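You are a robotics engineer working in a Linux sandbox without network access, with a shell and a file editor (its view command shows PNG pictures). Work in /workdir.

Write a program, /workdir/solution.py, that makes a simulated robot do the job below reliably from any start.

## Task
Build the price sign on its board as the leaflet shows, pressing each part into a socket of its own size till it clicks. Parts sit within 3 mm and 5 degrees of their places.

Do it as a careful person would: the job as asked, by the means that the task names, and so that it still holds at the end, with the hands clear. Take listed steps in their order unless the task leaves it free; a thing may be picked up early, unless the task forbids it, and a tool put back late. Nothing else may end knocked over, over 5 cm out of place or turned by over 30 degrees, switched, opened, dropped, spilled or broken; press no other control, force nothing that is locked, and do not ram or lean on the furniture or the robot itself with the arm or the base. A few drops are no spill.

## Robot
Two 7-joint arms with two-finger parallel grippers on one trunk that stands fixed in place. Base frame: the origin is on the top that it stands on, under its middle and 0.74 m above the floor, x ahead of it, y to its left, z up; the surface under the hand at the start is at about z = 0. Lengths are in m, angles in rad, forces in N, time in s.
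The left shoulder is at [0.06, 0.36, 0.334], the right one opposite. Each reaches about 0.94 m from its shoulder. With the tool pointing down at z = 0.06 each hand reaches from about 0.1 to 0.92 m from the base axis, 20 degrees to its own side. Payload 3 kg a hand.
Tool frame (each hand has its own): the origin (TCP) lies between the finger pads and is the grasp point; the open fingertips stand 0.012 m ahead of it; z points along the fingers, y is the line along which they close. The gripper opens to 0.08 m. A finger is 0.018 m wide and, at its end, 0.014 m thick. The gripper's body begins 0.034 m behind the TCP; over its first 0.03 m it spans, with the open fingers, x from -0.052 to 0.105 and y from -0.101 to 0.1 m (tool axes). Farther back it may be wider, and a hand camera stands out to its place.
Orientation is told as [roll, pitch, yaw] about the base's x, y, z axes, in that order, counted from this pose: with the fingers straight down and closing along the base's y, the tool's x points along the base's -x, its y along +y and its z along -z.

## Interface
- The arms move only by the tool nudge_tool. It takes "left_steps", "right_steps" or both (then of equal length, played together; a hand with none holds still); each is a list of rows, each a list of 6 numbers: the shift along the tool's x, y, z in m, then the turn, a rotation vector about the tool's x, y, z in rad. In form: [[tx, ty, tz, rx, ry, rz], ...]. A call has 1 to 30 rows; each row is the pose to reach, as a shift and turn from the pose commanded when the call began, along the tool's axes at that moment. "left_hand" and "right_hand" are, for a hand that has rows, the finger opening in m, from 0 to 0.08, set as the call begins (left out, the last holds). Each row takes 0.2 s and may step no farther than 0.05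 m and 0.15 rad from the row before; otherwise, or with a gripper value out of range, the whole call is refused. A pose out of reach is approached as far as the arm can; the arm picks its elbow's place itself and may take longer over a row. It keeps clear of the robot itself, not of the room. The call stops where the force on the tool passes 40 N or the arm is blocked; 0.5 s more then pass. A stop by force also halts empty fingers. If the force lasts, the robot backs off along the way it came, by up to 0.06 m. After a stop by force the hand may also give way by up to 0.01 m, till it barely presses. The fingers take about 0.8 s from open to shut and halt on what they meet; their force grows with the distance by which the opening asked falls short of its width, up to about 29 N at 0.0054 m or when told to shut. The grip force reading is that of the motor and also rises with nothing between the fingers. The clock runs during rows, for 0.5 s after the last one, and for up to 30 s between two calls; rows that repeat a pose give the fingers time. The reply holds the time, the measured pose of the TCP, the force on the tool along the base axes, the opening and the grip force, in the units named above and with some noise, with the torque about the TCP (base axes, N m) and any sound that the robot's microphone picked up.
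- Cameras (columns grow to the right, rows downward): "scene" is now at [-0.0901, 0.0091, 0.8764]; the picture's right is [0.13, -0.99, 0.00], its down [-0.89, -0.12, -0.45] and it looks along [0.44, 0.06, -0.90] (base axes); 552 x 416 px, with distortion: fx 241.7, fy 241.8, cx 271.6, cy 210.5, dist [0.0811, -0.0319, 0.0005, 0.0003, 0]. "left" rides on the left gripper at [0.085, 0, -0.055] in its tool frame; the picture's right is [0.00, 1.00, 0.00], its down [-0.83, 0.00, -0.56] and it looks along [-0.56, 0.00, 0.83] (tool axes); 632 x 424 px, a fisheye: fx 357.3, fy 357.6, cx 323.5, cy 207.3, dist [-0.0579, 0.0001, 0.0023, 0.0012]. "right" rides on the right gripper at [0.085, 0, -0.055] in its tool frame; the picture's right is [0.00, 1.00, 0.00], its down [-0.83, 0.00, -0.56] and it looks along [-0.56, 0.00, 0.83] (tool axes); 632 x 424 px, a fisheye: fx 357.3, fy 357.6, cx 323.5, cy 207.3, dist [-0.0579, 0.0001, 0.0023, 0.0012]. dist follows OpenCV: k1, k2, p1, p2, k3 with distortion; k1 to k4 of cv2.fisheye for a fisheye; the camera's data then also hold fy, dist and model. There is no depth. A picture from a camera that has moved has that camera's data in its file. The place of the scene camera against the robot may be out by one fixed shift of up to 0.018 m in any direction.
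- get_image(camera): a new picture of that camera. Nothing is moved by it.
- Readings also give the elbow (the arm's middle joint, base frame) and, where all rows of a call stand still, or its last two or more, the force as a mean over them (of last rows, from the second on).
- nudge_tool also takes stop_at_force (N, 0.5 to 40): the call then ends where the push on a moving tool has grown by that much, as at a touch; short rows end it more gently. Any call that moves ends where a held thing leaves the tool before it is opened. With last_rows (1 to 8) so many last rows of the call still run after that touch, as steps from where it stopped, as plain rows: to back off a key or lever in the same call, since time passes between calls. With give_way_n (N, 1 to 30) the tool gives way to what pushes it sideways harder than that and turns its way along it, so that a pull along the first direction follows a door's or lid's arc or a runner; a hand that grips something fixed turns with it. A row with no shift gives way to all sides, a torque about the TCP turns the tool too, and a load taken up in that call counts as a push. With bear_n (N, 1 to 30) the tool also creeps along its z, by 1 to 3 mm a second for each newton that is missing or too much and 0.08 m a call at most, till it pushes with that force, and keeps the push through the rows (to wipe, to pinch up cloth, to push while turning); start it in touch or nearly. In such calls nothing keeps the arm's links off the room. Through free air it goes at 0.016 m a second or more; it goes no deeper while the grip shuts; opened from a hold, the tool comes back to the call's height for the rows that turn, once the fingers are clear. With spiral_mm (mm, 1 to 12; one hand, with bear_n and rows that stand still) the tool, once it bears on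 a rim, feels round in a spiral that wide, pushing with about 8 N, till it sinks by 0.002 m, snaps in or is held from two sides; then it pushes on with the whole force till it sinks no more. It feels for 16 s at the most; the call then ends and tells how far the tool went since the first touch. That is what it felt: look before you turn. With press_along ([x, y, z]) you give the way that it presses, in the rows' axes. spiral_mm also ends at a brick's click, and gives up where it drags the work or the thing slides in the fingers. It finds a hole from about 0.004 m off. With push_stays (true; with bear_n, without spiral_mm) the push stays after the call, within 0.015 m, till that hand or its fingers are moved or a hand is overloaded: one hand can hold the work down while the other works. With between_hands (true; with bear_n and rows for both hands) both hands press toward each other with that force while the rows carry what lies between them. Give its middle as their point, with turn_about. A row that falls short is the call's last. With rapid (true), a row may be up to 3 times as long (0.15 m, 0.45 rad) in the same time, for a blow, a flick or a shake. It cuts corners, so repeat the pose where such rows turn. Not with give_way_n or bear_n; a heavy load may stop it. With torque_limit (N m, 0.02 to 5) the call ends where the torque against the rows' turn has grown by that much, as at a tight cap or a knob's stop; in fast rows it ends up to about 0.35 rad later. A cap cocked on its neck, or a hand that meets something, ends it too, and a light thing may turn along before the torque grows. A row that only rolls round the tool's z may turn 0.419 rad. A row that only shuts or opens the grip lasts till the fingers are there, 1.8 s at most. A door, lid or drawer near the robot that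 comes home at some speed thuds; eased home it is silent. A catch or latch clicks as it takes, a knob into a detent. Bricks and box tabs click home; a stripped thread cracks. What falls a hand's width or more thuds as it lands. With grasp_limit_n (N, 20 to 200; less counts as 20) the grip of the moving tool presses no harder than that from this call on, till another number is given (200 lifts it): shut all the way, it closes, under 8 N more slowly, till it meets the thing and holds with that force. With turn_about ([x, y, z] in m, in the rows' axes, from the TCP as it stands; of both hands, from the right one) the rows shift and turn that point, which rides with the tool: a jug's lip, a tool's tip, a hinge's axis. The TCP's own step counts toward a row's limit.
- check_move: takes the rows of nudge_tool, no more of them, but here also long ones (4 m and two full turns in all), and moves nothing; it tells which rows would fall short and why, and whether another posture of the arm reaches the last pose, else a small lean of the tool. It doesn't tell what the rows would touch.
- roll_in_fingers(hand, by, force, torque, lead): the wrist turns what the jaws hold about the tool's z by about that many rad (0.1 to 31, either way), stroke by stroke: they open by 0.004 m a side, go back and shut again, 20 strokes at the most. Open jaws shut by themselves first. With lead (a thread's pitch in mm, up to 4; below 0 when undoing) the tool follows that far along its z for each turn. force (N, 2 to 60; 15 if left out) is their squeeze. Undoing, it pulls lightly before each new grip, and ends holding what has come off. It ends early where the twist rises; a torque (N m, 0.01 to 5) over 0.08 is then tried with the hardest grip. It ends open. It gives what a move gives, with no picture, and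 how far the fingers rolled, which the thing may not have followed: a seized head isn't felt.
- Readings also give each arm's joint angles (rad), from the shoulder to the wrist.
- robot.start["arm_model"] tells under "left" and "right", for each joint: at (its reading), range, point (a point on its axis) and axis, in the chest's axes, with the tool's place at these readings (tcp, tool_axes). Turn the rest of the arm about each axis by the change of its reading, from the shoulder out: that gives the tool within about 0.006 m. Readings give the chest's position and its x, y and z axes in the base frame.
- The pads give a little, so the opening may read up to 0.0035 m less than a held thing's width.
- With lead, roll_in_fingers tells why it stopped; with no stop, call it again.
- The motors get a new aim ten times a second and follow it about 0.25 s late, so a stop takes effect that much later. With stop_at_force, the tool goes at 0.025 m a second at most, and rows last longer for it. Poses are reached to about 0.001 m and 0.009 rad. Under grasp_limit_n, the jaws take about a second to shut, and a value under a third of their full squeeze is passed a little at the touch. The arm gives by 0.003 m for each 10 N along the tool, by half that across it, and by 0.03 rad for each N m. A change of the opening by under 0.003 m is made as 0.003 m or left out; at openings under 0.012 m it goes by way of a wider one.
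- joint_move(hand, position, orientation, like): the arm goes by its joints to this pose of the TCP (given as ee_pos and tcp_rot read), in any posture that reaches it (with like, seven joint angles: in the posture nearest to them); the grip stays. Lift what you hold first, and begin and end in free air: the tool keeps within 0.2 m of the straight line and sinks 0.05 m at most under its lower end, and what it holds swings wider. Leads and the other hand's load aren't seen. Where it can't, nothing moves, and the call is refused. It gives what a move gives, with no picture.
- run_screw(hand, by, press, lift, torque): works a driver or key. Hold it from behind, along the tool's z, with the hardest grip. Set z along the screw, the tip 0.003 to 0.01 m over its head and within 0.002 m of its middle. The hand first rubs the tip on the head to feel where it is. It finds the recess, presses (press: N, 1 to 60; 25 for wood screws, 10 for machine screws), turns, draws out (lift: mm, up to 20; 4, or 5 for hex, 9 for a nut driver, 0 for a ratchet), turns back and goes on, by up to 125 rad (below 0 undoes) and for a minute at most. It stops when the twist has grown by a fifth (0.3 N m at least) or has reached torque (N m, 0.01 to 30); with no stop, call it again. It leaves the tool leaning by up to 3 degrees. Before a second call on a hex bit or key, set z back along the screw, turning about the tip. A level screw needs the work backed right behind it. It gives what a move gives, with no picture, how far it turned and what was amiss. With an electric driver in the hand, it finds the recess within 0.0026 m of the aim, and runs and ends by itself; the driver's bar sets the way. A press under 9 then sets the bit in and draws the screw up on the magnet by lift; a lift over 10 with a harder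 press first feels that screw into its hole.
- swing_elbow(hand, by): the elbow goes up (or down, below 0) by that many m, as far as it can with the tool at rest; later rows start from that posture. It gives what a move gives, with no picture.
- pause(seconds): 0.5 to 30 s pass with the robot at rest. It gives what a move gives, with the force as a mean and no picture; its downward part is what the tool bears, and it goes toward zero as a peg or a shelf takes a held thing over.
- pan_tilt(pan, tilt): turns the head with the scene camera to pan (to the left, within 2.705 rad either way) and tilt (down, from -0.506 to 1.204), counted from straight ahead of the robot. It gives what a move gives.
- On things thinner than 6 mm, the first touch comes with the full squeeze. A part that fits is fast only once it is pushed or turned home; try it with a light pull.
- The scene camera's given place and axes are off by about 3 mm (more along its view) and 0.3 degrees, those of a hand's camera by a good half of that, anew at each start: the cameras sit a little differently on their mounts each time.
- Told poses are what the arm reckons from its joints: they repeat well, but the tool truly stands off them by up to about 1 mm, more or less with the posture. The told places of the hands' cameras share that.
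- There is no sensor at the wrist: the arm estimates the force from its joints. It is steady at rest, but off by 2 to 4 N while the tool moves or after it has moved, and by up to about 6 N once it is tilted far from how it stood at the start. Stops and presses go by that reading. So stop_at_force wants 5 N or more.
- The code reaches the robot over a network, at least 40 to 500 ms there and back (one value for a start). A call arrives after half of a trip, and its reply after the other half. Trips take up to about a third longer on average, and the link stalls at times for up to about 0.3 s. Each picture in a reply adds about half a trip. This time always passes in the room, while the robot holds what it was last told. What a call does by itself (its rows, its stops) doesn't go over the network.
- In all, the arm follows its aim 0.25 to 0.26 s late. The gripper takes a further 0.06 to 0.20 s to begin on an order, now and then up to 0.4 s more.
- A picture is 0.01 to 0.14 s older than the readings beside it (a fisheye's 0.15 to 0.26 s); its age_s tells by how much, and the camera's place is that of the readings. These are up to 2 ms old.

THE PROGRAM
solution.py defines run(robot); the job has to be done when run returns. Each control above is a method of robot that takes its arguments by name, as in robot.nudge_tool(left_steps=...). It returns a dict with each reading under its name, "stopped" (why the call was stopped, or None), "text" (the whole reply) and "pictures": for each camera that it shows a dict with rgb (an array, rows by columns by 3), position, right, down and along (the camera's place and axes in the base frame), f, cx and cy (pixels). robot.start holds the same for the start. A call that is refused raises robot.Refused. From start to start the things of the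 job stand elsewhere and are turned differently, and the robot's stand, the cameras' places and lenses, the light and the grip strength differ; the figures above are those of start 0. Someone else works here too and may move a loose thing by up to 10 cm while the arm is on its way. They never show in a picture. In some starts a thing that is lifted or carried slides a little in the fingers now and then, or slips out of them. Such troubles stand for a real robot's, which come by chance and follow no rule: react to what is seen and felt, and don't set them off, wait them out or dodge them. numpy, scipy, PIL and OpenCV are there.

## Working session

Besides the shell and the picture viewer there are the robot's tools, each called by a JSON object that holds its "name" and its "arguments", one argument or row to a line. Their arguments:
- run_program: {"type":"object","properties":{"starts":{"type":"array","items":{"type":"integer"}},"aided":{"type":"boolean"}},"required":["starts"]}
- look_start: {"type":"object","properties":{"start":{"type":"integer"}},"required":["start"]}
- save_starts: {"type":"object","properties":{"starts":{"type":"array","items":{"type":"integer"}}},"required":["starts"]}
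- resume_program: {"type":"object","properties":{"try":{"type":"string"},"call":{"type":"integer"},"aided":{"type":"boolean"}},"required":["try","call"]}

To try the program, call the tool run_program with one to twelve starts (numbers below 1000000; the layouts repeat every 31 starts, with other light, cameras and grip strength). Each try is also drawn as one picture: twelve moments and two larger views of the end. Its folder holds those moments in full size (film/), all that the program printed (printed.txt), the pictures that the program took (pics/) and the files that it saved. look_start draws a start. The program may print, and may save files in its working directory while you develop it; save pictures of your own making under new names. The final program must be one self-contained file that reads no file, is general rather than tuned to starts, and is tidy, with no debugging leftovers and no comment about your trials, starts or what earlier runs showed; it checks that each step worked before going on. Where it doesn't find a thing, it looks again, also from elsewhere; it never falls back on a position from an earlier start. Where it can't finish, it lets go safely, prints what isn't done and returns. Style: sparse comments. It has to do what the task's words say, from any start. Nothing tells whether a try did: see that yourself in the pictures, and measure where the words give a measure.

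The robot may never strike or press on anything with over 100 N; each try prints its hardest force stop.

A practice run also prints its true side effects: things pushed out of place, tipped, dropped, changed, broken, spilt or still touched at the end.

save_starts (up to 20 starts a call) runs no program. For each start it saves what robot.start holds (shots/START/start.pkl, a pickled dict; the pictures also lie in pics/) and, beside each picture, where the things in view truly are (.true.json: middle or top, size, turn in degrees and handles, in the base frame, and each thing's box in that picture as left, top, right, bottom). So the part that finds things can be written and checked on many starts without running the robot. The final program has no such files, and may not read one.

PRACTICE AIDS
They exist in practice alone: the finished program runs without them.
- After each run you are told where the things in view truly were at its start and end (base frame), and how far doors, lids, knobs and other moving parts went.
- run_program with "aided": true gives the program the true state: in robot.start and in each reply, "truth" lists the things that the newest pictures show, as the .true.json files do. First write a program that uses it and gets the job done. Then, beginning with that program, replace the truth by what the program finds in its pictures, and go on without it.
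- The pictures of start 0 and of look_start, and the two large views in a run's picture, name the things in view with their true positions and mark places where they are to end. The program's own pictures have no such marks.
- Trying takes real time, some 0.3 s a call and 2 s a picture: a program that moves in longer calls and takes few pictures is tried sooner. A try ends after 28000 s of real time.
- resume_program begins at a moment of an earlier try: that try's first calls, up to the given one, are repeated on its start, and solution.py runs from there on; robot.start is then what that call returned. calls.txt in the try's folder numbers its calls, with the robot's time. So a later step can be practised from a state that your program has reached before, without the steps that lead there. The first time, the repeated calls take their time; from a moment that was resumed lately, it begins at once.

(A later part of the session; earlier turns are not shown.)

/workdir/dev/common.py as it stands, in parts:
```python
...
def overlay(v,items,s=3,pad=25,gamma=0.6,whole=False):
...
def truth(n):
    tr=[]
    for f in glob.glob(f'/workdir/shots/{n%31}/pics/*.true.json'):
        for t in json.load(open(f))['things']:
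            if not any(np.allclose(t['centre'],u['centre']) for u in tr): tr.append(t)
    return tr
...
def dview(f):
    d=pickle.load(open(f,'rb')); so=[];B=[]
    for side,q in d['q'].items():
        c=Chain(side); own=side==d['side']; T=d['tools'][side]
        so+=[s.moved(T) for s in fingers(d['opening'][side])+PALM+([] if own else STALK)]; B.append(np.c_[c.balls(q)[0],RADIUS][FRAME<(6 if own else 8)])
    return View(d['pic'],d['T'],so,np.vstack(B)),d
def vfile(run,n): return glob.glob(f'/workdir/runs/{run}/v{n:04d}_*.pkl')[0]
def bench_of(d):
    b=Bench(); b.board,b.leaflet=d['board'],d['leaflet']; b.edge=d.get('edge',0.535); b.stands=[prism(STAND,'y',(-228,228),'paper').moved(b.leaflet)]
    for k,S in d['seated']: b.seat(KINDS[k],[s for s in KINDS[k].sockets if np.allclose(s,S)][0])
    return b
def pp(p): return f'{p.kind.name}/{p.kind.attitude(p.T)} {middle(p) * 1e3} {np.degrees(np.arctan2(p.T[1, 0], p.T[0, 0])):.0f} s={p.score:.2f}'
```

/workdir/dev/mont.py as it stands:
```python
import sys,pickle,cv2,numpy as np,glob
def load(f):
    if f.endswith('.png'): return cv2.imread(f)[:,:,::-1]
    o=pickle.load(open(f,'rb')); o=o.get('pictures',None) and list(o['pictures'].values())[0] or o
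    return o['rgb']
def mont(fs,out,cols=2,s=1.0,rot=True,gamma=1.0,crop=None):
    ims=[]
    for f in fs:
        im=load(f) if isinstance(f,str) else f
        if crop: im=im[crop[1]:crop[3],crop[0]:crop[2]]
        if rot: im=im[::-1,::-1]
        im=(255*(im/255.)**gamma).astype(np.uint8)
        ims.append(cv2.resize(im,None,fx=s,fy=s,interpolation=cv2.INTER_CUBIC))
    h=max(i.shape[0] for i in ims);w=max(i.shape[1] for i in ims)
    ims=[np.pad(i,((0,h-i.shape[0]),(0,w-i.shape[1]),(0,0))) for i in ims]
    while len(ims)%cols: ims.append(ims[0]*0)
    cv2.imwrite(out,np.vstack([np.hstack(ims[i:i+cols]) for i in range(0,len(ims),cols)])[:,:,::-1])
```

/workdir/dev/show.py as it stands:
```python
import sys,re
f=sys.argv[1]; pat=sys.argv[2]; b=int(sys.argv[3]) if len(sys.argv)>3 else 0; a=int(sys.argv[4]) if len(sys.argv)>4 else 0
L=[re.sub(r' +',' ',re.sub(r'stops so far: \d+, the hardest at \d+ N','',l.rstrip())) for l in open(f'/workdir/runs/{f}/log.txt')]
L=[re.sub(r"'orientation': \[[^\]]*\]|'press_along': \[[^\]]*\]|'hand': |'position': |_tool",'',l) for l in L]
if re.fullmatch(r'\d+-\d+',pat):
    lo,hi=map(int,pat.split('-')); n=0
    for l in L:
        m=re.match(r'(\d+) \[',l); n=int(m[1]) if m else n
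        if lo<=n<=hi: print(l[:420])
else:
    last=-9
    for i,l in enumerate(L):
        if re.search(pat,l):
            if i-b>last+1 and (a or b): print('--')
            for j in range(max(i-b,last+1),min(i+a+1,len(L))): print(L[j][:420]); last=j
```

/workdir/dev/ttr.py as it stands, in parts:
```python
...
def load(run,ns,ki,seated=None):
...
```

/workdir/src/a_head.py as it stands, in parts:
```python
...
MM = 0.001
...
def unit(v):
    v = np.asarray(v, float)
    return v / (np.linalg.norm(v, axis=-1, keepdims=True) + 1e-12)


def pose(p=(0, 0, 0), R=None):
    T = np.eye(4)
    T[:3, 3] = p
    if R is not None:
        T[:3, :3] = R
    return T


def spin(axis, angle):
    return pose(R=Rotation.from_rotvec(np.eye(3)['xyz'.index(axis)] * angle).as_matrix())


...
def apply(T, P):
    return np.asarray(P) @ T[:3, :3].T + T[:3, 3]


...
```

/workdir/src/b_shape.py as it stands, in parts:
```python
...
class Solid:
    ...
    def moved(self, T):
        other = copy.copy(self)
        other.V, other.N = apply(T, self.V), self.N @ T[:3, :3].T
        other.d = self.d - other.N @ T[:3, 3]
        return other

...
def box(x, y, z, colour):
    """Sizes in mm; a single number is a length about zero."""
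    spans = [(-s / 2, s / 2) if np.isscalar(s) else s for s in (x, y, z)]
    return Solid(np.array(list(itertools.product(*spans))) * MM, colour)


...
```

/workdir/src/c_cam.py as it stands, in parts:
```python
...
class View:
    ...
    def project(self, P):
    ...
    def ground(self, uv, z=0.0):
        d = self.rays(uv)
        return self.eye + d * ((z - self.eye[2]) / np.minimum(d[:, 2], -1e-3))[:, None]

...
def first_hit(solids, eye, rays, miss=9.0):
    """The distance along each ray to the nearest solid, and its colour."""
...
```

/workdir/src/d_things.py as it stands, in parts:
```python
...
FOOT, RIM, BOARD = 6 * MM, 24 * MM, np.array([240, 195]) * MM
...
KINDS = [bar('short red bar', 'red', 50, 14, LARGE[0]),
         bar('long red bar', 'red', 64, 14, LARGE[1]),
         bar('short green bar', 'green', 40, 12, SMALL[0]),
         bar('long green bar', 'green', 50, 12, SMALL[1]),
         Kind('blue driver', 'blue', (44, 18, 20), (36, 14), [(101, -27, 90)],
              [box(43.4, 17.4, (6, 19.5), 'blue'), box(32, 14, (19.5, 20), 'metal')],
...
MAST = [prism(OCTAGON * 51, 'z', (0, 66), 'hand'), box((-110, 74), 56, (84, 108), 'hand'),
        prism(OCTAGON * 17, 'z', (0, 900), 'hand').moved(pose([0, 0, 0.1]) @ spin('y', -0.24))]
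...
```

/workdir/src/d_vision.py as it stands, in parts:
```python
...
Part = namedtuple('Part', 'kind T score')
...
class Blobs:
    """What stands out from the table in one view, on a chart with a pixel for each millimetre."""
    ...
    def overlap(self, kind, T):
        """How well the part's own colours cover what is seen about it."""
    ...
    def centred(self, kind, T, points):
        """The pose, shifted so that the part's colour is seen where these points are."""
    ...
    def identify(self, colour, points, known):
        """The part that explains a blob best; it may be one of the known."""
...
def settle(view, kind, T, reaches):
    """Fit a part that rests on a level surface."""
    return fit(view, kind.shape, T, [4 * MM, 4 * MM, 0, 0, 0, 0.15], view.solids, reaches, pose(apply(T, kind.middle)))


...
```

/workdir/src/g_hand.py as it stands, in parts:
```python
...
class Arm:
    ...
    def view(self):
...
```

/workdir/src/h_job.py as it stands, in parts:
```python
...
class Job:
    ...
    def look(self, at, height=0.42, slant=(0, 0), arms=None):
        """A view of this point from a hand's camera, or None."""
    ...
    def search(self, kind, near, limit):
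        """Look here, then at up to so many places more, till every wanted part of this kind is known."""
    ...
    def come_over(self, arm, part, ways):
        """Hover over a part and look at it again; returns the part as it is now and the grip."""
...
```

View /workdir/dev/m0.png

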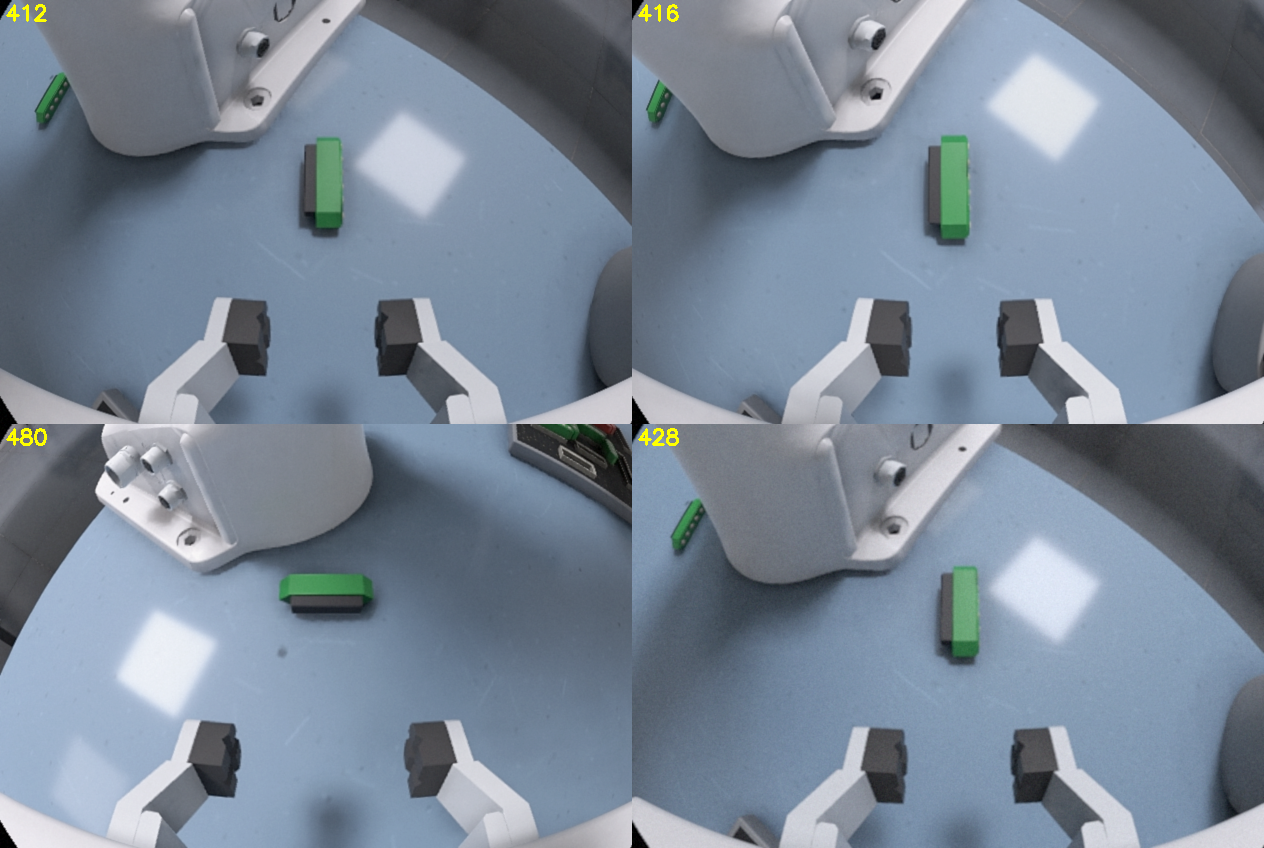

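```bash
cd /workdir/dev; export OMP_NUM_THREADS=1; cat > t1.py <<'E'
from common import *
run=sys.argv[1]; ims=[]
at=np.array([float(sys.argv[2]),float(sys.argv[3]),0])
for n in map(int,sys.argv[4:]):
    v,d=dview(vfile(run,n)); b=bench_of(d)
    print(n,d.keys(),v.eye, v.T[:3,2])
    bl=Blobs(v,at,0.05,MAST)
    for colour,points in bl:
        if colour=='black': continue
        spread, axes = np.linalg.eigh(np.cov(points[:, :2].T))
        start = pose([*points.mean(0)[:2], 0]) @ spin('z', np.arctan2(axes[1, 1], axes[0, 1]))
        pixel = np.linalg.norm(points.mean(0) - v.eye) / v.pic['f']
        reaches = np.maximum(np.array([4, 2.5, 1.5]) * MM / pixel, 2)
        for kind in KINDS:
            if kind.colour != colour or abs(np.sqrt(12 * spread[1]) - kind.length) > 0.025: continue
            turns = np.arange(0, 6.2, np.pi / 6 if len(kind.turns) == 4 else np.pi)
            for rest in kind.rests:
                for turn in turns if rest is kind.rests[0] else turns[:len(turns) // len(kind.turns)]:
                    T = bl.centred(kind, start @ spin('z', turn) @ rest, points)
                    f=settle(v,kind,T,reaches); f2=settle(v,kind,f.T,(3,2))
                    print('  ',pp(Part(kind,f2.T,f2.score)),'%.2f'%f.score,f2.count,'ov %.2f'%bl.overlap(kind,f2.T))
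                    if f2.score>0.55: ims.append(overlay(v,[(kind.shape,f2.T,v.solids)]))
        print('  ->',pp(bl.identify(colour,points,[])))
mont(ims,'m0.png') if 0 else None
h=max(i.shape[0] for i in ims); w=max(i.shape[1] for i in ims)
ims=[cv2.copyMakeBorder(i,0,h-i.shape[0],0,w-i.shape[1],0) for i in ims]
while len(ims)%4: ims.append(ims[0]*0)
cv2.imwrite('m0.png',np.vstack([np.hstack(ims[i:i+4]) for i in range(0,len(ims),4)])[...,::-1])
E
python3 t1.py 032_start100 0.062 -0.22 412 416; python3 - <<'E'
import json,glob
for f in glob.glob('/workdir/shots/7/pics/*.true.json'):
    for t in json.load(open(f))['things']:
        if 'green' in t['name'] or 'long' in t['name']: print(t)
E
```

```text
412 dict_keys(['truth', 'pic', 'T', 'tool', 'side', 'q', 'tools', 'opening', 'load', 'board', 'seated', 'leaflet', 'edge', 'loose']) [ 0.12 -0.18  0.17] [-0.25 -0.21 -0.95]
   short green bar/0 [  58.3  -224.85    6.  ] -140 s=0.65 0.65 159 ov 0.81
   short green bar/0 [  54.36 -220.04    6.  ] 40 s=0.56 0.57 159 ov 0.61
   short green bar/1 [  64.41 -215.64    9.  ] -141 s=0.71 0.71 112 ov 0.76
   short green bar/2 [  58.34 -220.88    9.  ] -140 s=0.38 0.41 191 ov 0.29
   long green bar/0 [  61.82 -221.86    6.  ] -140 s=0.76 0.77 189 ov 0.90
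   long green bar/0 [  57.9  -217.26    6.  ] 40 s=0.60 0.61 189 ov 0.67
   long green bar/1 [  62.82 -216.96    9.  ] -141 s=0.80 0.80 132 ov 0.88
   long green bar/2 [  62.14 -217.56    9.  ] -140 s=0.43 0.44 231 ov 0.28
  -> long green bar/1 [  62.82 -216.96    9.  ] -141 s=0.70
416 dict_keys(['truth', 'pic', 'T', 'tool', 'side', 'q', 'tools', 'opening', 'load', 'board', 'seated', 'leaflet', 'edge', 'loose']) [ 0.09 -0.2   0.17] [-0.12 -0.1  -0.99]
   short green bar/0 [  60.7  -223.48    6.  ] -141 s=0.60 0.61 150 ov 0.77
   short green bar/0 [  56.86 -218.84    6.  ] 40 s=0.51 0.53 150 ov 0.59
   short green bar/1 [  59.17 -220.47    9.  ] -140 s=0.67 0.66 88 ov 0.75
   short green bar/2 [  58.78 -221.17    9.  ] -140 s=0.28 0.30 158 ov 0.27
   long green bar/0 [  62.01 -222.36    6.  ] -140 s=0.74 0.74 180 ov 0.88
   long green bar/0 [  57.93 -217.84    6.  ] 40 s=0.60 0.61 180 ov 0.68
   long green bar/1 [  61.23 -218.75    9.  ] -140 s=0.72 0.73 108 ov 0.85
   long green bar/2 [  60.86 -219.38    9.  ] -140 s=0.36 0.37 198 ov 0.26
  -> long green bar/0 [  62.01 -222.36    6.  ] -140 s=0.65
{'name': 'long red bar', 'centre': [0.403, 0.314, 0.007], 'size': [0.014, 0.064, 0.018], 'yaw': 114.0, 'tilt': 90, 'foot_top_z': [0.0, 0.014], 'box': [164, 200, 175, 212]}
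{'name': 'long red bar', 'centre': [0.225, 0.192, 0.007], 'size': [0.014, 0.064, 0.018], 'yaw': 93.0, 'tilt': 90, 'foot_top_z': [0.0, 0.014], 'box': [199, 231, 208, 246]}
{'name': 'long red bar', 'centre': [0.496, 0.081, 0.007], 'size': [0.014, 0.064, 0.018], 'yaw': -155.0, 'tilt': 90, 'foot_top_z': [0.0, 0.014], 'box': [214, 171, 227, 181]}
{'name': 'long red bar', 'centre': [0.102, 0.02, 0.007], 'size': [0.014, 0.064, 0.018], 'yaw': 112.0, 'tilt': 90, 'foot_top_z': [0.0, 0.014], 'box': [247, 250, 255, 259]}
{'name': 'short green bar', 'centre': [0.462, -0.457, 0.006], 'size': [0.04, 0.012, 0.018], 'yaw': -4.0, 'tilt': 90, 'foot_top_z': [0.0, 0.012], 'box': [332, 154, 338, 161]}
{'name': 'short green bar', 'centre': [0.449, -0.341, 0.006], 'size': [0.04, 0.012, 0.018], 'yaw': -159.0, 'tilt': 90, 'foot_top_z': [0.0, 0.012], 'box': [308, 162, 316, 170]}
{'name': 'short green bar', 'centre': [0.29, -0.302, 0.006], 'size': [0.04, 0.012, 0.018], 'yaw': 87.0, 'tilt': 90, 'foot_top_z': [0.0, 0.012], 'box': [311, 194, 320, 200]}
{'name': 'long green bar', 'centre': [0.359, -0.468, 0.006], 'size': [0.012, 0.05, 0.018], 'yaw': -80.0, 'tilt': 90, 'foot_top_z': [0.0, 0.012], 'box': [341, 171, 350, 180]}
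{'name': 'long green bar', 'centre': [0.299, -0.396, 0.006], 'size': [0.012, 0.05, 0.018], 'yaw': -151.0, 'tilt': 90, 'foot_top_z': [0.0, 0.012], 'box': [330, 186, 340, 194]}
{'name': 'long green bar', 'centre': [0.14, -0.44, 0.006], 'size': [0.012, 0.05, 0.018], 'yaw': -65.0, 'tilt': 90, 'foot_top_z': [0.0, 0.012]}
{'name': 'long green bar', 'centre': [0.063, -0.221, 0.006], 'size': [0.012, 0.05, 0.018], 'yaw': -50.0, 'tilt': 90, 'foot_top_z': [0.0, 0.012], 'box': [308, 247, 321, 257]}
{'name': 'long red bar', 'centre': [0.403, 0.314, 0.007], 'size': [0.014, 0.064, 0.018], 'yaw': 114.0, 'tilt': 90, 'foot_top_z': [0.0, 0.014]}
{'name': 'long red bar', 'centre': [0.225, 0.192, 0.007], 'size': [0.014, 0.064, 0.018], 'yaw': 93.0, 'tilt': 90, 'foot_top_z': [0.0, 0.014]}
{'name': 'long red bar', 'centre': [0.496, 0.081, 0.007], 'size': [0.014, 0.064, 0.018], 'yaw': -155.0, 'tilt': 90, 'foot_top_z': [0.0, 0.014], 'box': [658, 161, 678, 185]}
{'name': 'long red bar', 'centre': [0.102, 0.02, 0.007], 'size': [0.014, 0.064, 0.018], 'yaw': 112.0, 'tilt': 90, 'foot_top_z': [0.0, 0.014]}
{'name': 'short green bar', 'centre': [0.462, -0.457, 0.006], 'size': [0.04, 0.012, 0.018], 'yaw': -4.0, 'tilt': 90, 'foot_top_z': [0.0, 0.012], 'box': [405, 104, 430, 140]}
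{'name': 'short green bar', 'centre': [0.449, -0.341, 0.006], 'size': [0.04, 0.012, 0.018], 'yaw': -159.0, 'tilt': 90, 'foot_top_z': [0.0, 0.012], 'box': [500, 101, 520, 136]}
{'name': 'short green bar', 'centre': [0.29, -0.302, 0.006], 'size': [0.04, 0.012, 0.018], 'yaw': 87.0, 'tilt': 90, 'foot_top_z': [0.0, 0.012], 'box': [533, -15, 568, 14]}
{'name': 'long green bar', 'centre': [0.359, -0.468, 0.006], 'size': [0.012, 0.05, 0.018], 'yaw': -80.0, 'tilt': 90, 'foot_top_z': [0.0, 0.012], 'box': [402, 5, 429, 55]}
{'name': 'long green bar', 'centre': [0.299, -0.396, 0.006], 'size': [0.012, 0.05, 0.018], 'yaw': -151.0, 'tilt': 90, 'foot_top_z': [0.0, 0.012], 'box': [457, -33, 510, 10]}
{'name': 'long green bar', 'centre': [0.14, -0.44, 0.006], 'size': [0.012, 0.05, 0.018], 'yaw': -65.0, 'tilt': 90, 'foot_top_z': [0.0, 0.012], 'box': [420, -163, 463, -123]}
{'name': 'long green bar', 'centre': [0.063, -0.221, 0.006], 'size': [0.012, 0.05, 0.018], 'yaw': -50.0, 'tilt': 90, 'foot_top_z': [0.0, 0.012]}
{'name': 'long red bar', 'centre': [0.403, 0.314, 0.007], 'size': [0.014, 0.064, 0.018], 'yaw': 114.0, 'tilt': 90, 'foot_top_z': [0.0, 0.014], 'box': [577, -58, 626, 9]}
{'name': 'long red bar', 'centre': [0.225, 0.192, 0.007], 'size': [0.014, 0.064, 0.018], 'yaw': 93.0, 'tilt': 90, 'foot_top_z': [0.0, 0.014]}
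{'name': 'long red bar', 'centre': [0.496, 0.081, 0.007], 'size': [0.014, 0.064, 0.018], 'yaw': -155.0, 'tilt': 90, 'foot_top_z': [0.0, 0.014], 'box': [410, -26, 475, 18]}
{'name': 'long red bar', 'centre': [0.102, 0.02, 0.007], 'size': [0.014, 0.064, 0.018], 'yaw': 112.0, 'tilt': 90, 'foot_top_z': [0.0, 0.014]}
{'name': 'short green bar', 'centre': [0.462, -0.457, 0.006], 'size': [0.04, 0.012, 0.018], 'yaw': -4.0, 'tilt': 90, 'foot_top_z': [0.0, 0.012], 'box': [5, 6, 35, 49]}
{'name': 'short green bar', 'centre': [0.449, -0.341, 0.006], 'size': [0.04, 0.012, 0.018], 'yaw': -159.0, 'tilt': 90, 'foot_top_z': [0.0, 0.012], 'box': [55, -32, 95, 15]}
{'name': 'short green bar', 'centre': [0.29, -0.302, 0.006], 'size': [0.04, 0.012, 0.018], 'yaw': 87.0, 'tilt': 90, 'foot_top_z': [0.0, 0.012], 'box': [81, -132, 120, -106]}
{'name': 'long green bar', 'centre': [0.359, -0.468, 0.006], 'size': [0.012, 0.05, 0.018], 'yaw': -80.0, 'tilt': 90, 'foot_top_z': [0.0, 0.012], 'box': [-11, -67, 41, -3]}
{'name': 'long green bar', 'centre': [0.299, -0.396, 0.006], 'size': [0.012, 0.05, 0.018], 'yaw': -151.0, 'tilt': 90, 'foot_top_z': [0.0, 0.012], 'box': [23, -107, 67, -64]}
{'name': 'long green bar', 'centre': [0.14, -0.44, 0.006], 'size': [0.012, 0.05, 0.018], 'yaw': -65.0, 'tilt': 90, 'foot_top_z': [0.0, 0.012]}
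{'name': 'long green bar', 'centre': [0.063, -0.221, 0.006], 'size': [0.012, 0.05, 0.018], 'yaw': -50.0, 'tilt': 90, 'foot_top_z': [0.0, 0.012]}
```

View /workdir/dev/m0.png

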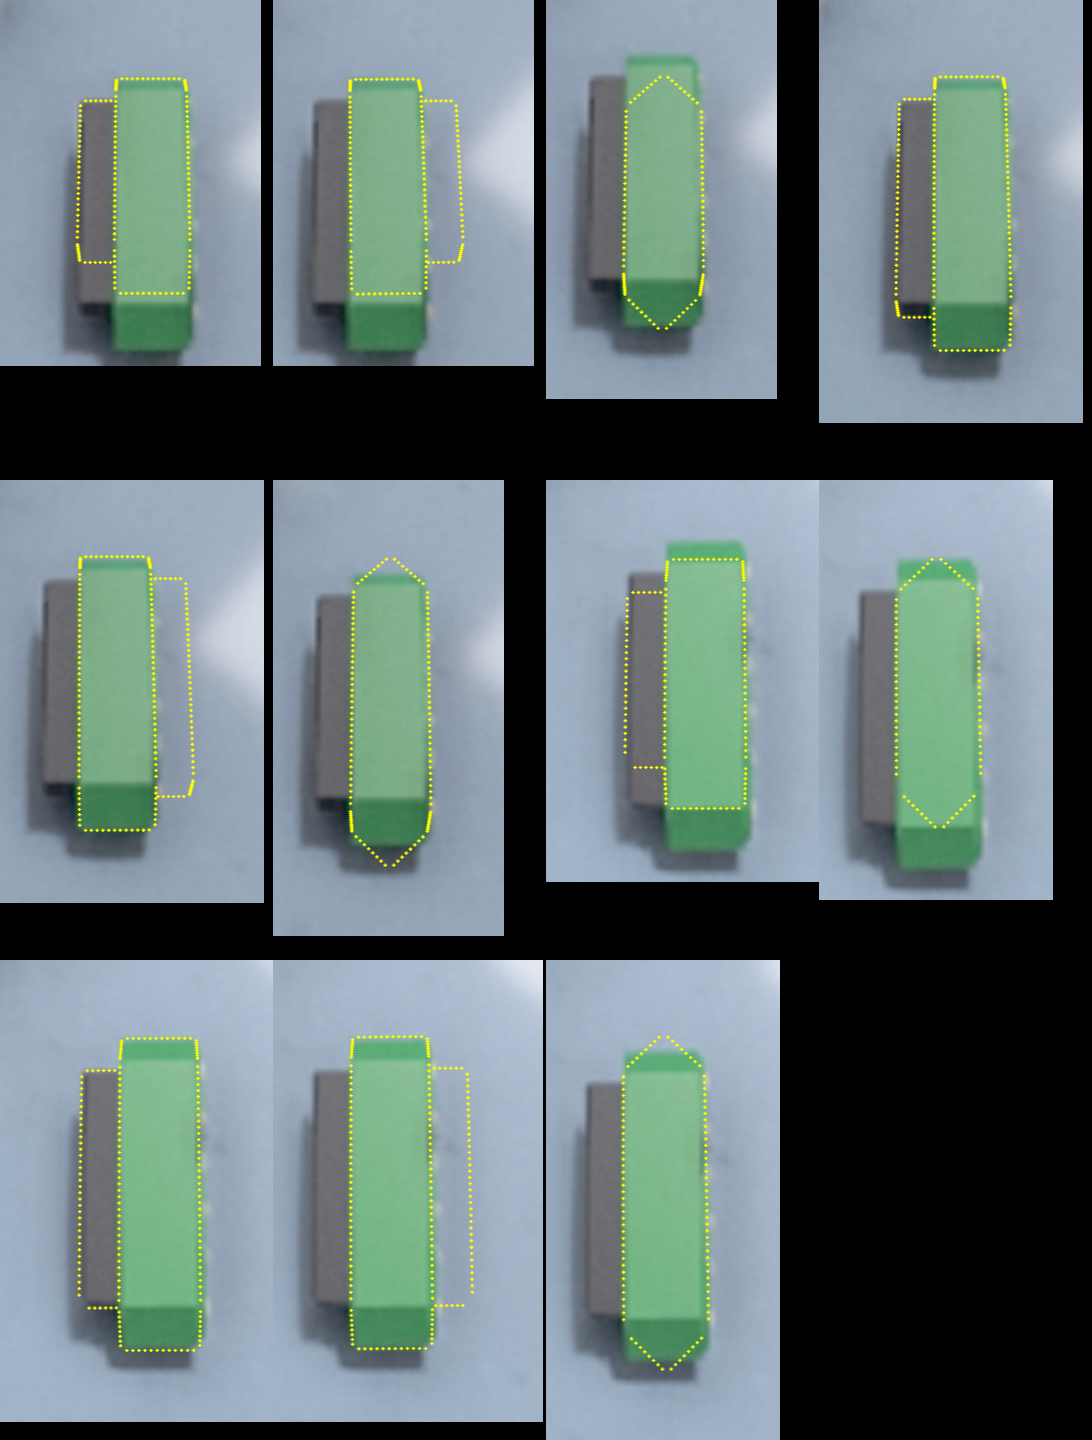

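```bash
cd /workdir/dev; export OMP_NUM_THREADS=1; python3 - <<'E'
from common import *
from collections import Counter
c=Counter()
for n in range(31):
    for t in truth(n): c[t['name'],t.get('tilt')]+=1
for k in sorted(c,key=str): print(k,c[k])
print(len(glob.glob('/workdir/runs/03[12]*/v*come_over.pkl')),len(glob.glob('/workdir/runs/026*/v*come_over.pkl')),len(glob.glob('/workdir/runs/03[12]*/v*look.pkl')))
print(Counter(f.split('_')[-1] for f in glob.glob('/workdir/runs/*/v*.pkl')))
E
ls ../runs | cut -c1-3 | uniq -c | tr '\n' ' '; for r in 114 122 116; do python3 show.py 032_start$r 'pick TROUBLE' 2 0 2>/dev/null | grep -E 'note|TROUBLE|get_image' | cut -c1-150; done
```

```text
('blue driver', 0) 5
('long green bar', 90) 124
('long red bar', 90) 122
('short green bar', 90) 92
('short red bar', 90) 93
('sign board', 0) 31
('yellow dot', 90) 29
602 298 301
Counter({'over.pkl': 2453, 'sight.pkl': 1956, 'look.pkl': 1682, 'confirm.pkl': 972, 'down.pkl': 367, 'load.pkl': 108, 'pick.pkl': 67, 'out.pkl': 46, 'board.pkl': 24, 'pole.pkl': 4, 'hover.pkl': 3, 'offer.pkl': 3, 'done.pkl': 3, 'held.pkl': 3, 'taken.pkl': 3, 'leaf.pkl': 2, 'start3/v005.pkl': 1, 'start3/v007.pkl': 1, 'start3/v001.pkl': 1, 'start3/v003.pkl': 1, 'start3/v000.pkl': 1, 'start3/v004.pkl': 1, 'start3/v002.pkl': 1, 'start3/v006.pkl': 1, 'start25/v005.pkl': 1, 'start25/v007.pkl': 1, 'start25/v001.pkl': 1, 'start25/v003.pkl': 1, 'start25/v000.pkl': 1, 'start25/v004.pkl': 1, 'start25/v002.pkl': 1, 'start25/v006.pkl': 1, 'start22/v005.pkl': 1, 'start22/v007.pkl': 1, 'start22/v001.pkl': 1, 'start22/v003.pkl': 1, 'start22/v000.pkl': 1, 'start22/v004.pkl': 1, 'start22/v002.pkl': 1, 'start22/v006.pkl': 1, 'start17/v005.pkl': 1, 'start17/v007.pkl': 1, 'start17/v001.pkl': 1, 'start17/v003.pkl': 1, 'start17/v000.pkl':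 1, 'start17/v004.pkl': 1, 'start17/v002.pkl': 1, 'start17/v006.pkl': 1, 'start13/v005.pkl': 1, 'start13/v007.pkl': 1, 'start13/v001.pkl': 1, 'start13/v003.pkl': 1, 'start13/v000.pkl': 1, 'start13/v004.pkl': 1, 'start13/v002.pkl': 1, 'start13/v006.pkl': 1, 'start12/v005.pkl': 1, 'start12/v007.pkl': 1, 'start12/v001.pkl': 1, 'start12/v003.pkl': 1, 'start12/v000.pkl': 1, 'start12/v004.pkl': 1, 'start12/v002.pkl': 1, 'start12/v006.pkl': 1})
      1 002       1 004       1 005       1 006       1 007       1 008       1 009       1 010       1 011       1 012       1 013       6 014       1 015       1 016       3 017       1 018      12 019      10 020       1 021       6 022       1 023       6 024       8 025      12 026       3 027       2 028       2 029       4 030      12 031      12 032 405 [975] get_image {'camera': 'right'} ->
 # note (0.4s) long green bar/1 [ 513.03 -225.3 9. ] 94 s=0.64; visor/0 [ 454.89 -172.01 5.67] 95 s=0.79 | loose 6 strays 5
 # pick TROUBLE ('the long green bar lies otherwise than it seemed',)
455 [1074] get_image {'camera': 'right'} ->
 # note (0.5s) long green bar/0 [ 516.11 -228.75 6. ] -86 s=0.62; visor/0 [ 454.84 -172.01 5.67] 95 s=0.77 | loose 5 strays 5
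 # pick TROUBLE ('the long green bar lies otherwise than it seemed',)
458 [1080] get_image {'camera': 'right'} ->
 # note (0.4s) long green bar/1 [ 512.98 -228.1 9. ] 94 s=0.66; visor/0 [ 454.67 -171.94 5.67] 95 s=0.80 | loose 5 strays 5
 # pick TROUBLE ('the long green bar lies otherwise than it seemed',)
 # pick TROUBLE ('the fingers missed the long green bar', array([ 0.51, -0.23, 0.02]))
 # note (0.4s) long green bar/1 [ 463.49 -146.67 9. ] 112 s=0.70; visor/0 [ 387.81 -199.72 5.67] 174 s=0.76 | loose 5 strays 4
 # pick TROUBLE ('the long green bar lies otherwise than it seemed',)
 # note (0.4s) long green bar/0 [ 466.21 -144.64 6. ] -68 s=0.70; visor/0 [ 388.02 -199.32 5.67] 174 s=0.70 | loose 5 strays 4
 # pick TROUBLE ('the long green bar lies otherwise than it seemed',)
 # note (0.2s) long green bar/0 [ 302.55 -175.41 6. ] 180 s=0.72; visor/0 [ 388.21 -199.79 5.67] 174 s=0.90 | loose 5 strays 4
 # pick TROUBLE ('the long green bar lies otherwise than it seemed',)
56 [246] get_image {'camera': 'right'} ->
 # note (0.6s) short red bar/0 [323.3 297.93 7. ] -66 s=0.65; yellow dot/0 [373.97 285.6 7. ] -72 s=0.60 | loose 17 strays 6
 # pick TROUBLE ('the short red bar lies otherwise than it seemed',)
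```

```bash
cd /workdir/dev; export OMP_NUM_THREADS=1; cat > hyp.py <<'E'
from common import *
import multiprocessing as mp
def black_stats(bl,kind,T):
    P = bl.P[::2, ::2]
    off = np.linalg.norm(P[..., :2] - apply(T, kind.middle)[:2], axis=2)
    reach = (off < kind.length / 2 + 0.03) & bl.shown[::2, ::2]
    colours = first_hit(kind.shape.at(T), bl.view.eye, unit(P[reach] - bl.view.eye))[1]
    main, black = (bl.masks[c][::2, ::2][reach] for c in (kind.colour, 'black'))
    agree = (black & (colours == 'black')) | (main & (colours == kind.colour)) | (~main & (colours == 'metal'))
    close = cdist(P[reach], P[reach][colours != '']).min(1, initial=1) < 6 * MM
    return agree.sum(), ((main & close) | (colours != '')).sum() + 1, (black&close&(colours=='')).sum()
def one(f):
    try:
        v,d=dview(f); b=bench_of(d)
    except Exception as e: return []
    look=f.endswith('look.pkl')
    at=v.ground([v.size/2])[0] if look else v.ground(v.project(apply(d['tool'],[0,0,0.09]))[None])[0]
    hidden = MAST + b.stands + [box(*BOARD / MM + 2, (-24, 0), 'white').moved(b.board)]
    bl=Blobs(v,at,0.22 if look else 0.08,hidden); out=[]
    for colour,points in bl:
        if colour in('black','blue'): continue
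        spread, axes = np.linalg.eigh(np.cov(points[:, :2].T))
        start = pose([*points.mean(0)[:2], 0]) @ spin('z', np.arctan2(axes[1, 1], axes[0, 1]))
        pixel = np.linalg.norm(points.mean(0) - v.eye) / v.pic['f']
        reaches = np.maximum(np.array([4, 2.5, 1.5]) * MM / pixel, 2)
        H=[]
        for ki,kind in enumerate(KINDS):
            if kind.colour != colour or abs(np.sqrt(12 * spread[1]) - kind.length) > 0.025: continue
            turns = np.arange(0, 6.2, np.pi / 6 if len(kind.turns) == 4 else np.pi)
            for ai,rest in enumerate(kind.rests):
                for turn in turns if rest is kind.rests[0] else turns[:len(turns) // len(kind.turns)]:
                    T = bl.centred(kind, start @ spin('z', turn) @ rest, points)
                    H.append((ki,ai,settle(v,kind,T,reaches)))
        H.sort(key=lambda h:-h[2].score); R=[]
        for ki,ai,f1 in H[:6]:
            f2=settle(v,KINDS[ki],f1.T,(3,2)); R.append((ki,ai,f2.T,f2.score,f2.count,*black_stats(bl,KINDS[ki],f2.T)))
        if R: out.append((f,points.mean(0),R))
    return out
if __name__=='__main__':
    fs=sorted(sum((glob.glob(f'/workdir/runs/{r}_*/v*_{k}.pkl') for r in ('024','025','026','027','028','029','030','031','032') for k in ('come_over','set_down')),[]))
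    fs+=sorted(sum((glob.glob(f'/workdir/runs/{r}_*/v*_look.pkl') for r in ('030','032') ),[]))
    print(len(fs))
    with mp.Pool(2) as p: res=sum(p.map(one,fs,8),[])
    pickle.dump(res,open('hyp.pkl','wb')); print(len(res))
E
time python3 hyp.py
```

```text
2077
2086
real	6m15.540s
user	12m5.790s
sys	0m5.247s
```

```bash
cd /workdir/dev; export OMP_NUM_THREADS=1; cat > hyp2.py <<'E'
from common import *
import re
res=pickle.load(open('hyp.pkl','rb'))
TR={n:truth(n) for n in range(31)}
rules={'old':lambda r:r[3]*r[5]/r[6],
 'cnt.25':lambda r:r[3]*r[5]/r[6]*r[4]**0.25,
 'cnt.5':lambda r:r[3]*r[5]/r[6]*r[4]**0.5,
 'blk1':lambda r:r[3]*r[5]/(r[6]+r[7]),
 'blk.5':lambda r:r[3]*r[5]/(r[6]+0.5*r[7]),
 'prior':lambda r:r[3]*r[5]/r[6]*(0.85 if r[1] else 1)}
from collections import Counter
bad=Counter(); n=0; unk=[]; marg={k:[] for k in rules}
for f,c,R in res:
    s=int(re.search(r'start(\d+)',f)[1])%31
    t=[t for t in TR[s] if np.hypot(*(np.array(t['centre'][:2])-c[:2]))<0.012 and t['name'].split()[-2]==KINDS[R[0][0]].colour]
    old=max(R,key=rules['old'])
    if rules['old'](old)<0.35: continue
    if t:
        good=lambda r: KINDS[r[0]].name==t[0]['name'] and r[1]==0
        n+=1
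        for k,fn in rules.items():
            b=max(R,key=fn)
            if not good(b): bad[k,KINDS[b[0]].name,b[1]]+=1
            g=[fn(r) for r in R if good(r)]; o=[fn(r) for r in R if not good(r)]
            if g and o: marg[k].append(max(g)/max(max(o),1e-3))
    else: unk.append((f,c,R))
print(n,len(unk))
for k in sorted(bad): print(k,bad[k])
for k in marg: print(k,np.percentile(marg[k],[0.2,1,5,50]))
show=[]
for f,c,R in unk:
    b={k:max(R,key=fn) for k,fn in rules.items()}
    if any(x[1] for x in b.values()):
        print(len(show),f[14:],(c*1e3).round(),[(x[0],x[1]) for x in b.values()],'%.2f'%rules['old'](b['old']), {k:round(max([fn(r) for r in R if r[1]],default=0)/max([fn(r) for r in R if not r[1]],default=1e-3),2) for k,fn in rules.items() if k in('old','cnt.25','blk.5')}); show.append((f,b['old']))
ims=[]
for i,(f,r) in enumerate(show[:60]):
    v,d=dview(f); uv=v.project(apply(r[2],KINDS[r[0]].middle)).astype(int); im=cv2.getRectSubPix((255*(v.rgb/255)**0.7).astype(np.uint8),(130,130),tuple(map(float,uv))); cv2.putText(im,str(i),(2,14),0,0.5,(255,255,0),1); ims.append(im)
while len(ims)%10: ims.append(ims[0]*0)
cv2.imwrite('m0.png',np.vstack([np.hstack(ims[i:i+10]) for i in range(0,len(ims),10)])[...,::-1])
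E
python3 hyp2.py | cut -c1-230
```

```text
1313 763
('blk.5', 'long green bar', 0) 5
('blk.5', 'long green bar', 1) 5
('blk.5', 'long red bar', 0) 2
('blk.5', 'long red bar', 1) 2
('blk.5', 'short green bar', 0) 14
('blk.5', 'short green bar', 1) 4
('blk.5', 'short red bar', 0) 5
('blk1', 'long green bar', 0) 5
('blk1', 'long green bar', 1) 5
('blk1', 'long red bar', 0) 2
('blk1', 'long red bar', 1) 1
('blk1', 'short green bar', 0) 14
('blk1', 'short green bar', 1) 3
('blk1', 'short red bar', 0) 6
('cnt.25', 'long green bar', 0) 5
('cnt.25', 'long red bar', 0) 2
('cnt.25', 'short green bar', 0) 13
('cnt.25', 'short green bar', 1) 3
('cnt.25', 'short red bar', 0) 6
('cnt.5', 'long green bar', 0) 6
('cnt.5', 'long red bar', 0) 2
('cnt.5', 'short green bar', 0) 13
('cnt.5', 'short green bar', 1) 2
('cnt.5', 'short red bar', 0) 6
('old', 'long green bar', 0) 5
('old', 'long green bar', 1) 10
('old', 'long red bar', 0) 2
('old', 'long red bar', 1) 2
('old', 'short green bar', 0) 13
('old', 'short green bar', 1) 7
('old', 'short red bar', 0) 5
('prior', 'long green bar', 0) 5
('prior', 'long red bar', 0) 2
('prior', 'short green bar', 0) 13
('prior', 'short green bar', 1) 3
('prior', 'short red bar', 0) 6
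old [0.53 0.58 1.07 1.78]
cnt.25 [0.52 0.6  1.16 1.84]
cnt.5 [0.5  0.62 1.22 1.88]
blk1 [0.53 0.61 1.14 1.81]
blk.5 [0.53 0.6  1.13 1.8 ]
prior [0.53 0.59 1.17 1.83]
0 024_start30/v0602_come_over.pkl [469. 394.   9.] [(1, 2), (1, 2), (1, 2), (1, 2), (1, 2), (1, 2)] 0.57 {'old': np.float64(3.2), 'cnt.25': np.float64(3.28), 'blk.5': np.float64(3.2)}
1 025_start0/v0067_set_down.pkl [360. 175.   9.] [(0, 1), (0, 1), (0, 1), (0, 1), (0, 1), (0, 1)] 0.86 {'old': np.float64(3.23), 'cnt.25': np.float64(2.73), 'blk.5': np.float64(3.01)}
2 025_start0/v0070_come_over.pkl [362. 178.   9.] [(0, 1), (0, 1), (0, 1), (0, 1), (0, 1), (0, 1)] 0.78 {'old': np.float64(3.08), 'cnt.25': np.float64(2.89), 'blk.5': np.float64(2.97)}
3 025_start0/v0325_come_over.pkl [ 572. -357.    9.] [(2, 2), (2, 2), (2, 2), (2, 2), (2, 2), (2, 2)] 0.53 {'old': np.float64(3.12), 'cnt.25': np.float64(3.21), 'blk.5': np.float64(3.11)}
4 025_start11/v0046_come_over.pkl [432. 510.   9.] [(0, 2), (0, 2), (0, 2), (0, 2), (0, 2), (0, 2)] 0.49 {'old': np.float64(3.83), 'cnt.25': np.float64(3.83), 'blk.5': np.float64(4.34)}
5 025_start11/v0057_set_down.pkl [420.  57.   9.] [(0, 2), (0, 2), (0, 2), (0, 2), (0, 2), (0, 2)] 0.66 {'old': np.float64(3.28), 'cnt.25': np.float64(3.38), 'blk.5': np.float64(3.29)}
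6 025_start11/v0061_come_over.pkl [420.  56.   9.] [(0, 2), (0, 2), (0, 2), (0, 2), (0, 2), (0, 2)] 0.54 {'old': np.float64(3.28), 'cnt.25': np.float64(3.38), 'blk.5': np.float64(3.3)}
7 025_start22/v0515_set_down.pkl [425. 186.   9.] [(2, 1), (2, 1), (2, 1), (2, 1), (2, 1), (2, 1)] 0.73 {'old': np.float64(2.16), 'cnt.25': np.float64(1.89), 'blk.5': np.float64(2.14)}
8 025_start22/v0518_come_over.pkl [428. 186.   9.] [(2, 1), (2, 1), (2, 1), (2, 1), (2, 1), (2, 1)] 0.81 {'old': np.float64(2.43), 'cnt.25': np.float64(2.29), 'blk.5': np.float64(2.43)}
9 025_start25/v0501_set_down.pkl [393. 298.   9.] [(1, 1), (1, 1), (1, 1), (1, 1), (1, 1), (1, 1)] 0.81 {'old': np.float64(3.12), 'cnt.25': np.float64(2.78), 'blk.5': np.float64(3.09)}
10 025_start25/v0506_come_over.pkl [394. 299.   9.] [(1, 1), (1, 1), (1, 1), (1, 1), (1, 1), (1, 1)] 0.79 {'old': np.float64(2.68), 'cnt.25': np.float64(2.53), 'blk.5': np.float64(2.66)}
11 025_start28/v0197_come_over.pkl [353. 569.   9.] [(1, 2), (1, 2), (1, 2), (1, 2), (1, 2), (1, 2)] 0.53 {'old': np.float64(3.31), 'cnt.25': np.float64(3.39), 'blk.5': np.float64(3.3)}
12 025_start28/v0572_set_down.pkl [241.  -2.   9.] [(3, 1), (3, 1), (3, 1), (3, 1), (3, 1), (3, 1)] 0.73 {'old': np.float64(1.83), 'cnt.25': np.float64(1.62), 'blk.5': np.float64(1.83)}
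13 025_start28/v0576_come_over.pkl [244.  -2.   9.] [(3, 1), (3, 1), (3, 1), (3, 1), (3, 1), (3, 1)] 0.68 {'old': np.float64(2.15), 'cnt.25': np.float64(2.02), 'blk.5': np.float64(2.14)}
14 025_start9/v0322_set_down.pkl [422. 148.   9.] [(1, 1), (1, 1), (1, 1), (1, 1), (1, 1), (1, 1)] 0.74 {'old': np.float64(2.86), 'cnt.25': np.float64(2.54), 'blk.5': np.float64(2.75)}
15 025_start9/v0326_come_over.pkl [427. 147.   9.] [(1, 1), (1, 1), (1, 1), (1, 1), (1, 1), (1, 1)] 0.87 {'old': np.float64(3.6), 'cnt.25': np.float64(3.41), 'blk.5': np.float64(3.58)}
16 025_start9/v0362_set_down.pkl [411. 149.   9.] [(1, 1), (1, 1), (1, 1), (1, 1), (1, 1), (1, 1)] 0.82 {'old': np.float64(3.97), 'cnt.25': np.float64(3.82), 'blk.5': np.float64(3.8)}
17 025_start9/v0368_come_over.pkl [412. 149.   9.] [(1, 1), (1, 1), (1, 1), (1, 1), (1, 1), (1, 1)] 0.65 {'old': np.float64(3.05), 'cnt.25': np.float64(2.94), 'blk.5': np.float64(2.92)}
18 025_start9/v0434_set_down.pkl [389. 177.   9.] [(2, 1), (2, 1), (2, 1), (2, 1), (2, 1), (2, 1)] 0.72 {'old': np.float64(1.59), 'cnt.25': np.float64(1.39), 'blk.5': np.float64(1.58)}
19 025_start9/v0468_come_over.pkl [388. 181.   9.] [(2, 1), (2, 1), (2, 1), (2, 1), (2, 1), (2, 1)] 0.72 {'old': np.float64(1.73), 'cnt.25': np.float64(1.63), 'blk.5': np.float64(1.66)}
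20 026_start38/v0442_set_down.pkl [271.  76.   9.] [(3, 1), (3, 0), (3, 0), (3, 0), (3, 0), (3, 0)] 0.72 {'old': np.float64(1.0), 'cnt.25': np.float64(0.85), 'blk.5': np.float64(0.91)}
21 031_start71/v0580_come_over.pkl [58. 75.  9.] [(5, 2), (5, 2), (5, 2), (5, 2), (5, 2), (5, 2)] 0.49 {'old': np.float64(1.35), 'cnt.25': np.float64(1.58), 'blk.5': np.float64(1.3)}
22 031_start71/v0589_set_down.pkl [184. -60.   9.] [(5, 2), (5, 2), (5, 2), (5, 2), (5, 2), (5, 2)] 0.63 {'old': np.float64(1.94), 'cnt.25': np.float64(2.06), 'blk.5': np.float64(2.01)}
23 031_start71/v0596_come_over.pkl [181. -58.   9.] [(5, 2), (5, 2), (5, 2), (5, 2), (5, 2), (5, 2)] 0.62 {'old': np.float64(1.86), 'cnt.25': np.float64(1.94), 'blk.5': np.float64(1.85)}
24 032_start122/v0486_set_down.pkl [ 301. -172.    9.] [(3, 1), (3, 0), (3, 0), (3, 0), (3, 0), (3, 0)] 0.77 {'old': np.float64(1.05), 'cnt.25': np.float64(0.89), 'blk.5': np.float64(0.95)}
25 030_start10/v0237_look.pkl [ 315. -193.    9.] [(0, 1), (0, 1), (0, 0), (0, 1), (0, 1), (0, 0)] 0.52 {'old': np.float64(1.16), 'cnt.25': np.float64(1.02), 'blk.5': np.float64(1.12)}
26 030_start25/v0182_look.pkl [ 150. -318.    9.] [(1, 1), (1, 0), (1, 0), (1, 0), (1, 0), (1, 0)] 0.67 {'old': np.float64(1.01), 'cnt.25': np.float64(0.83), 'blk.5': np.float64(0.93)}
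```

View /workdir/dev/m0.png

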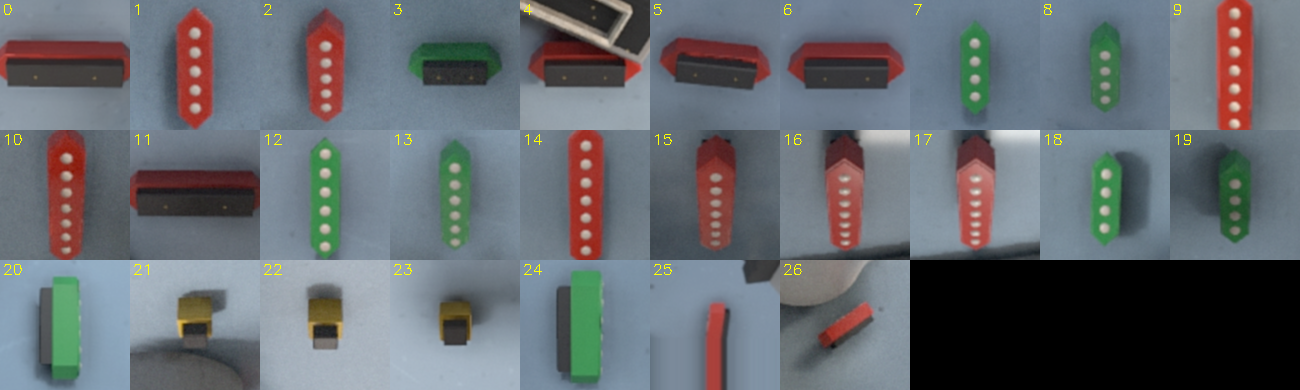

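```bash
cd /workdir/dev; export OMP_NUM_THREADS=1; cat > hyp3.py <<'E'
from common import *
import re
res=pickle.load(open('hyp.pkl','rb'))
TR={n:truth(n) for n in range(31)}
old=lambda r:r[3]*r[5]/r[6]
fn=lambda r:old(r)*r[4]**0.33
show=[]
for f,c,R in res:
    s=int(re.search(r'start(\d+)',f)[1])%31
    t=[t for t in TR[s] if np.hypot(*(np.array(t['centre'][:2])-c[:2]))<0.012 and t['name'].split()[-2]==KINDS[R[0][0]].colour]
    b=max(R,key=fn)
    if old(b)<0.35 or not t: continue
    if not (KINDS[b[0]].name==t[0]['name'] and b[1]==0):
        print(len(show),f[14:],(c*1e3).round(),t[0]['name'],'->',KINDS[b[0]].name,b[1],'%.2f'%old(b)); show.append((f,b))
ims=[]
for i,(f,r) in enumerate(show[:60]):
    v,d=dview(f); uv=v.project(apply(r[2],KINDS[r[0]].middle)).astype(int); im=cv2.getRectSubPix((255*(v.rgb/255)**0.7).astype(np.uint8),(130,130),tuple(map(float,uv))); cv2.putText(im,str(i),(2,14),0,0.5,(255,255,0),1); ims.append(im)
while len(ims)%10: ims.append(ims[0]*0)
cv2.imwrite('m0.png',np.vstack([np.hstack(ims[i:i+10]) for i in range(0,len(ims),10)])[...,::-1])
E
python3 hyp3.py | cut -c1-230
```

```text
0 025_start13/v0157_come_over.pkl [375. 307.   9.] long red bar -> short red bar 0 0.78
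1 025_start13/v0351_come_over.pkl [ 343. -197.    9.] long green bar -> short green bar 0 0.70
2 025_start13/v0383_come_over.pkl [ 242. -163.    9.] long green bar -> short green bar 0 0.86
3 025_start13/v0621_come_over.pkl [484. -55.   9.] short green bar -> long green bar 0 0.74
4 025_start13/v0632_set_down.pkl [481. -47.   9.] short green bar -> long green bar 0 0.77
5 025_start13/v0636_come_over.pkl [478. -44.   9.] short green bar -> long green bar 0 0.67
6 025_start22/v0179_set_down.pkl [318. 117.   9.] long green bar -> short green bar 0 0.73
7 025_start22/v0183_come_over.pkl [316. 114.   9.] long green bar -> short green bar 0 0.66
8 026_start35/v0083_come_over.pkl [ 74. 177.   9.] long red bar -> short red bar 0 0.62
9 026_start46/v0059_come_over.pkl [379. 463.   9.] long red bar -> short red bar 0 0.61
10 026_start46/v0255_set_down.pkl [390. 305.   9.] short red bar -> long red bar 0 0.81
11 026_start46/v0259_come_over.pkl [390. 306.   9.] short red bar -> long red bar 0 0.62
12 026_start50/v0051_come_over.pkl [401. 251.   9.] long red bar -> short red bar 0 0.61
13 030_start10/v0066_come_over.pkl [178. 145.   9.] long green bar -> short green bar 0 0.70
14 030_start25/v0369_come_over.pkl [ 266. -126.    9.] long green bar -> short green bar 0 0.62
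15 031_start73/v0169_set_down.pkl [358.  61.   9.] long green bar -> short green bar 0 0.68
16 031_start73/v0174_come_over.pkl [357.  60.   9.] long green bar -> short green bar 0 0.67
17 031_start73/v0280_set_down.pkl [358.  61.   9.] long green bar -> short green bar 0 0.71
18 031_start73/v0286_come_over.pkl [358.  61.   9.] long green bar -> short green bar 0 0.64
19 031_start73/v0579_set_down.pkl [272. 111.   9.] short green bar -> long green bar 0 0.68
20 031_start73/v0583_come_over.pkl [268. 111.   9.] short green bar -> long green bar 0 0.70
21 032_start106/v0168_come_over.pkl [375. 307.   9.] long red bar -> short red bar 0 0.68
22 032_start117/v0368_set_down.pkl [ 290. -260.    9.] long green bar -> short green bar 0 0.51
23 030_start25/v0186_look.pkl [ 277. -252.    9.] short green bar -> short green bar 1 0.47
24 030_start25/v0236_look.pkl [ 273. -252.    9.] short green bar -> short green bar 1 0.65
25 030_start4/v0116_look.pkl [359. 224.   9.] long red bar -> short red bar 0 0.77
26 030_start9/v0082_look.pkl [ 402. -274.    9.] short green bar -> short green bar 1 0.46
27 030_start9/v0449_look.pkl [ 201. -246.    9.] long green bar -> short green bar 0 0.81
28 030_start9/v0451_look.pkl [ 201. -246.    9.] long green bar -> short green bar 0 0.79
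```

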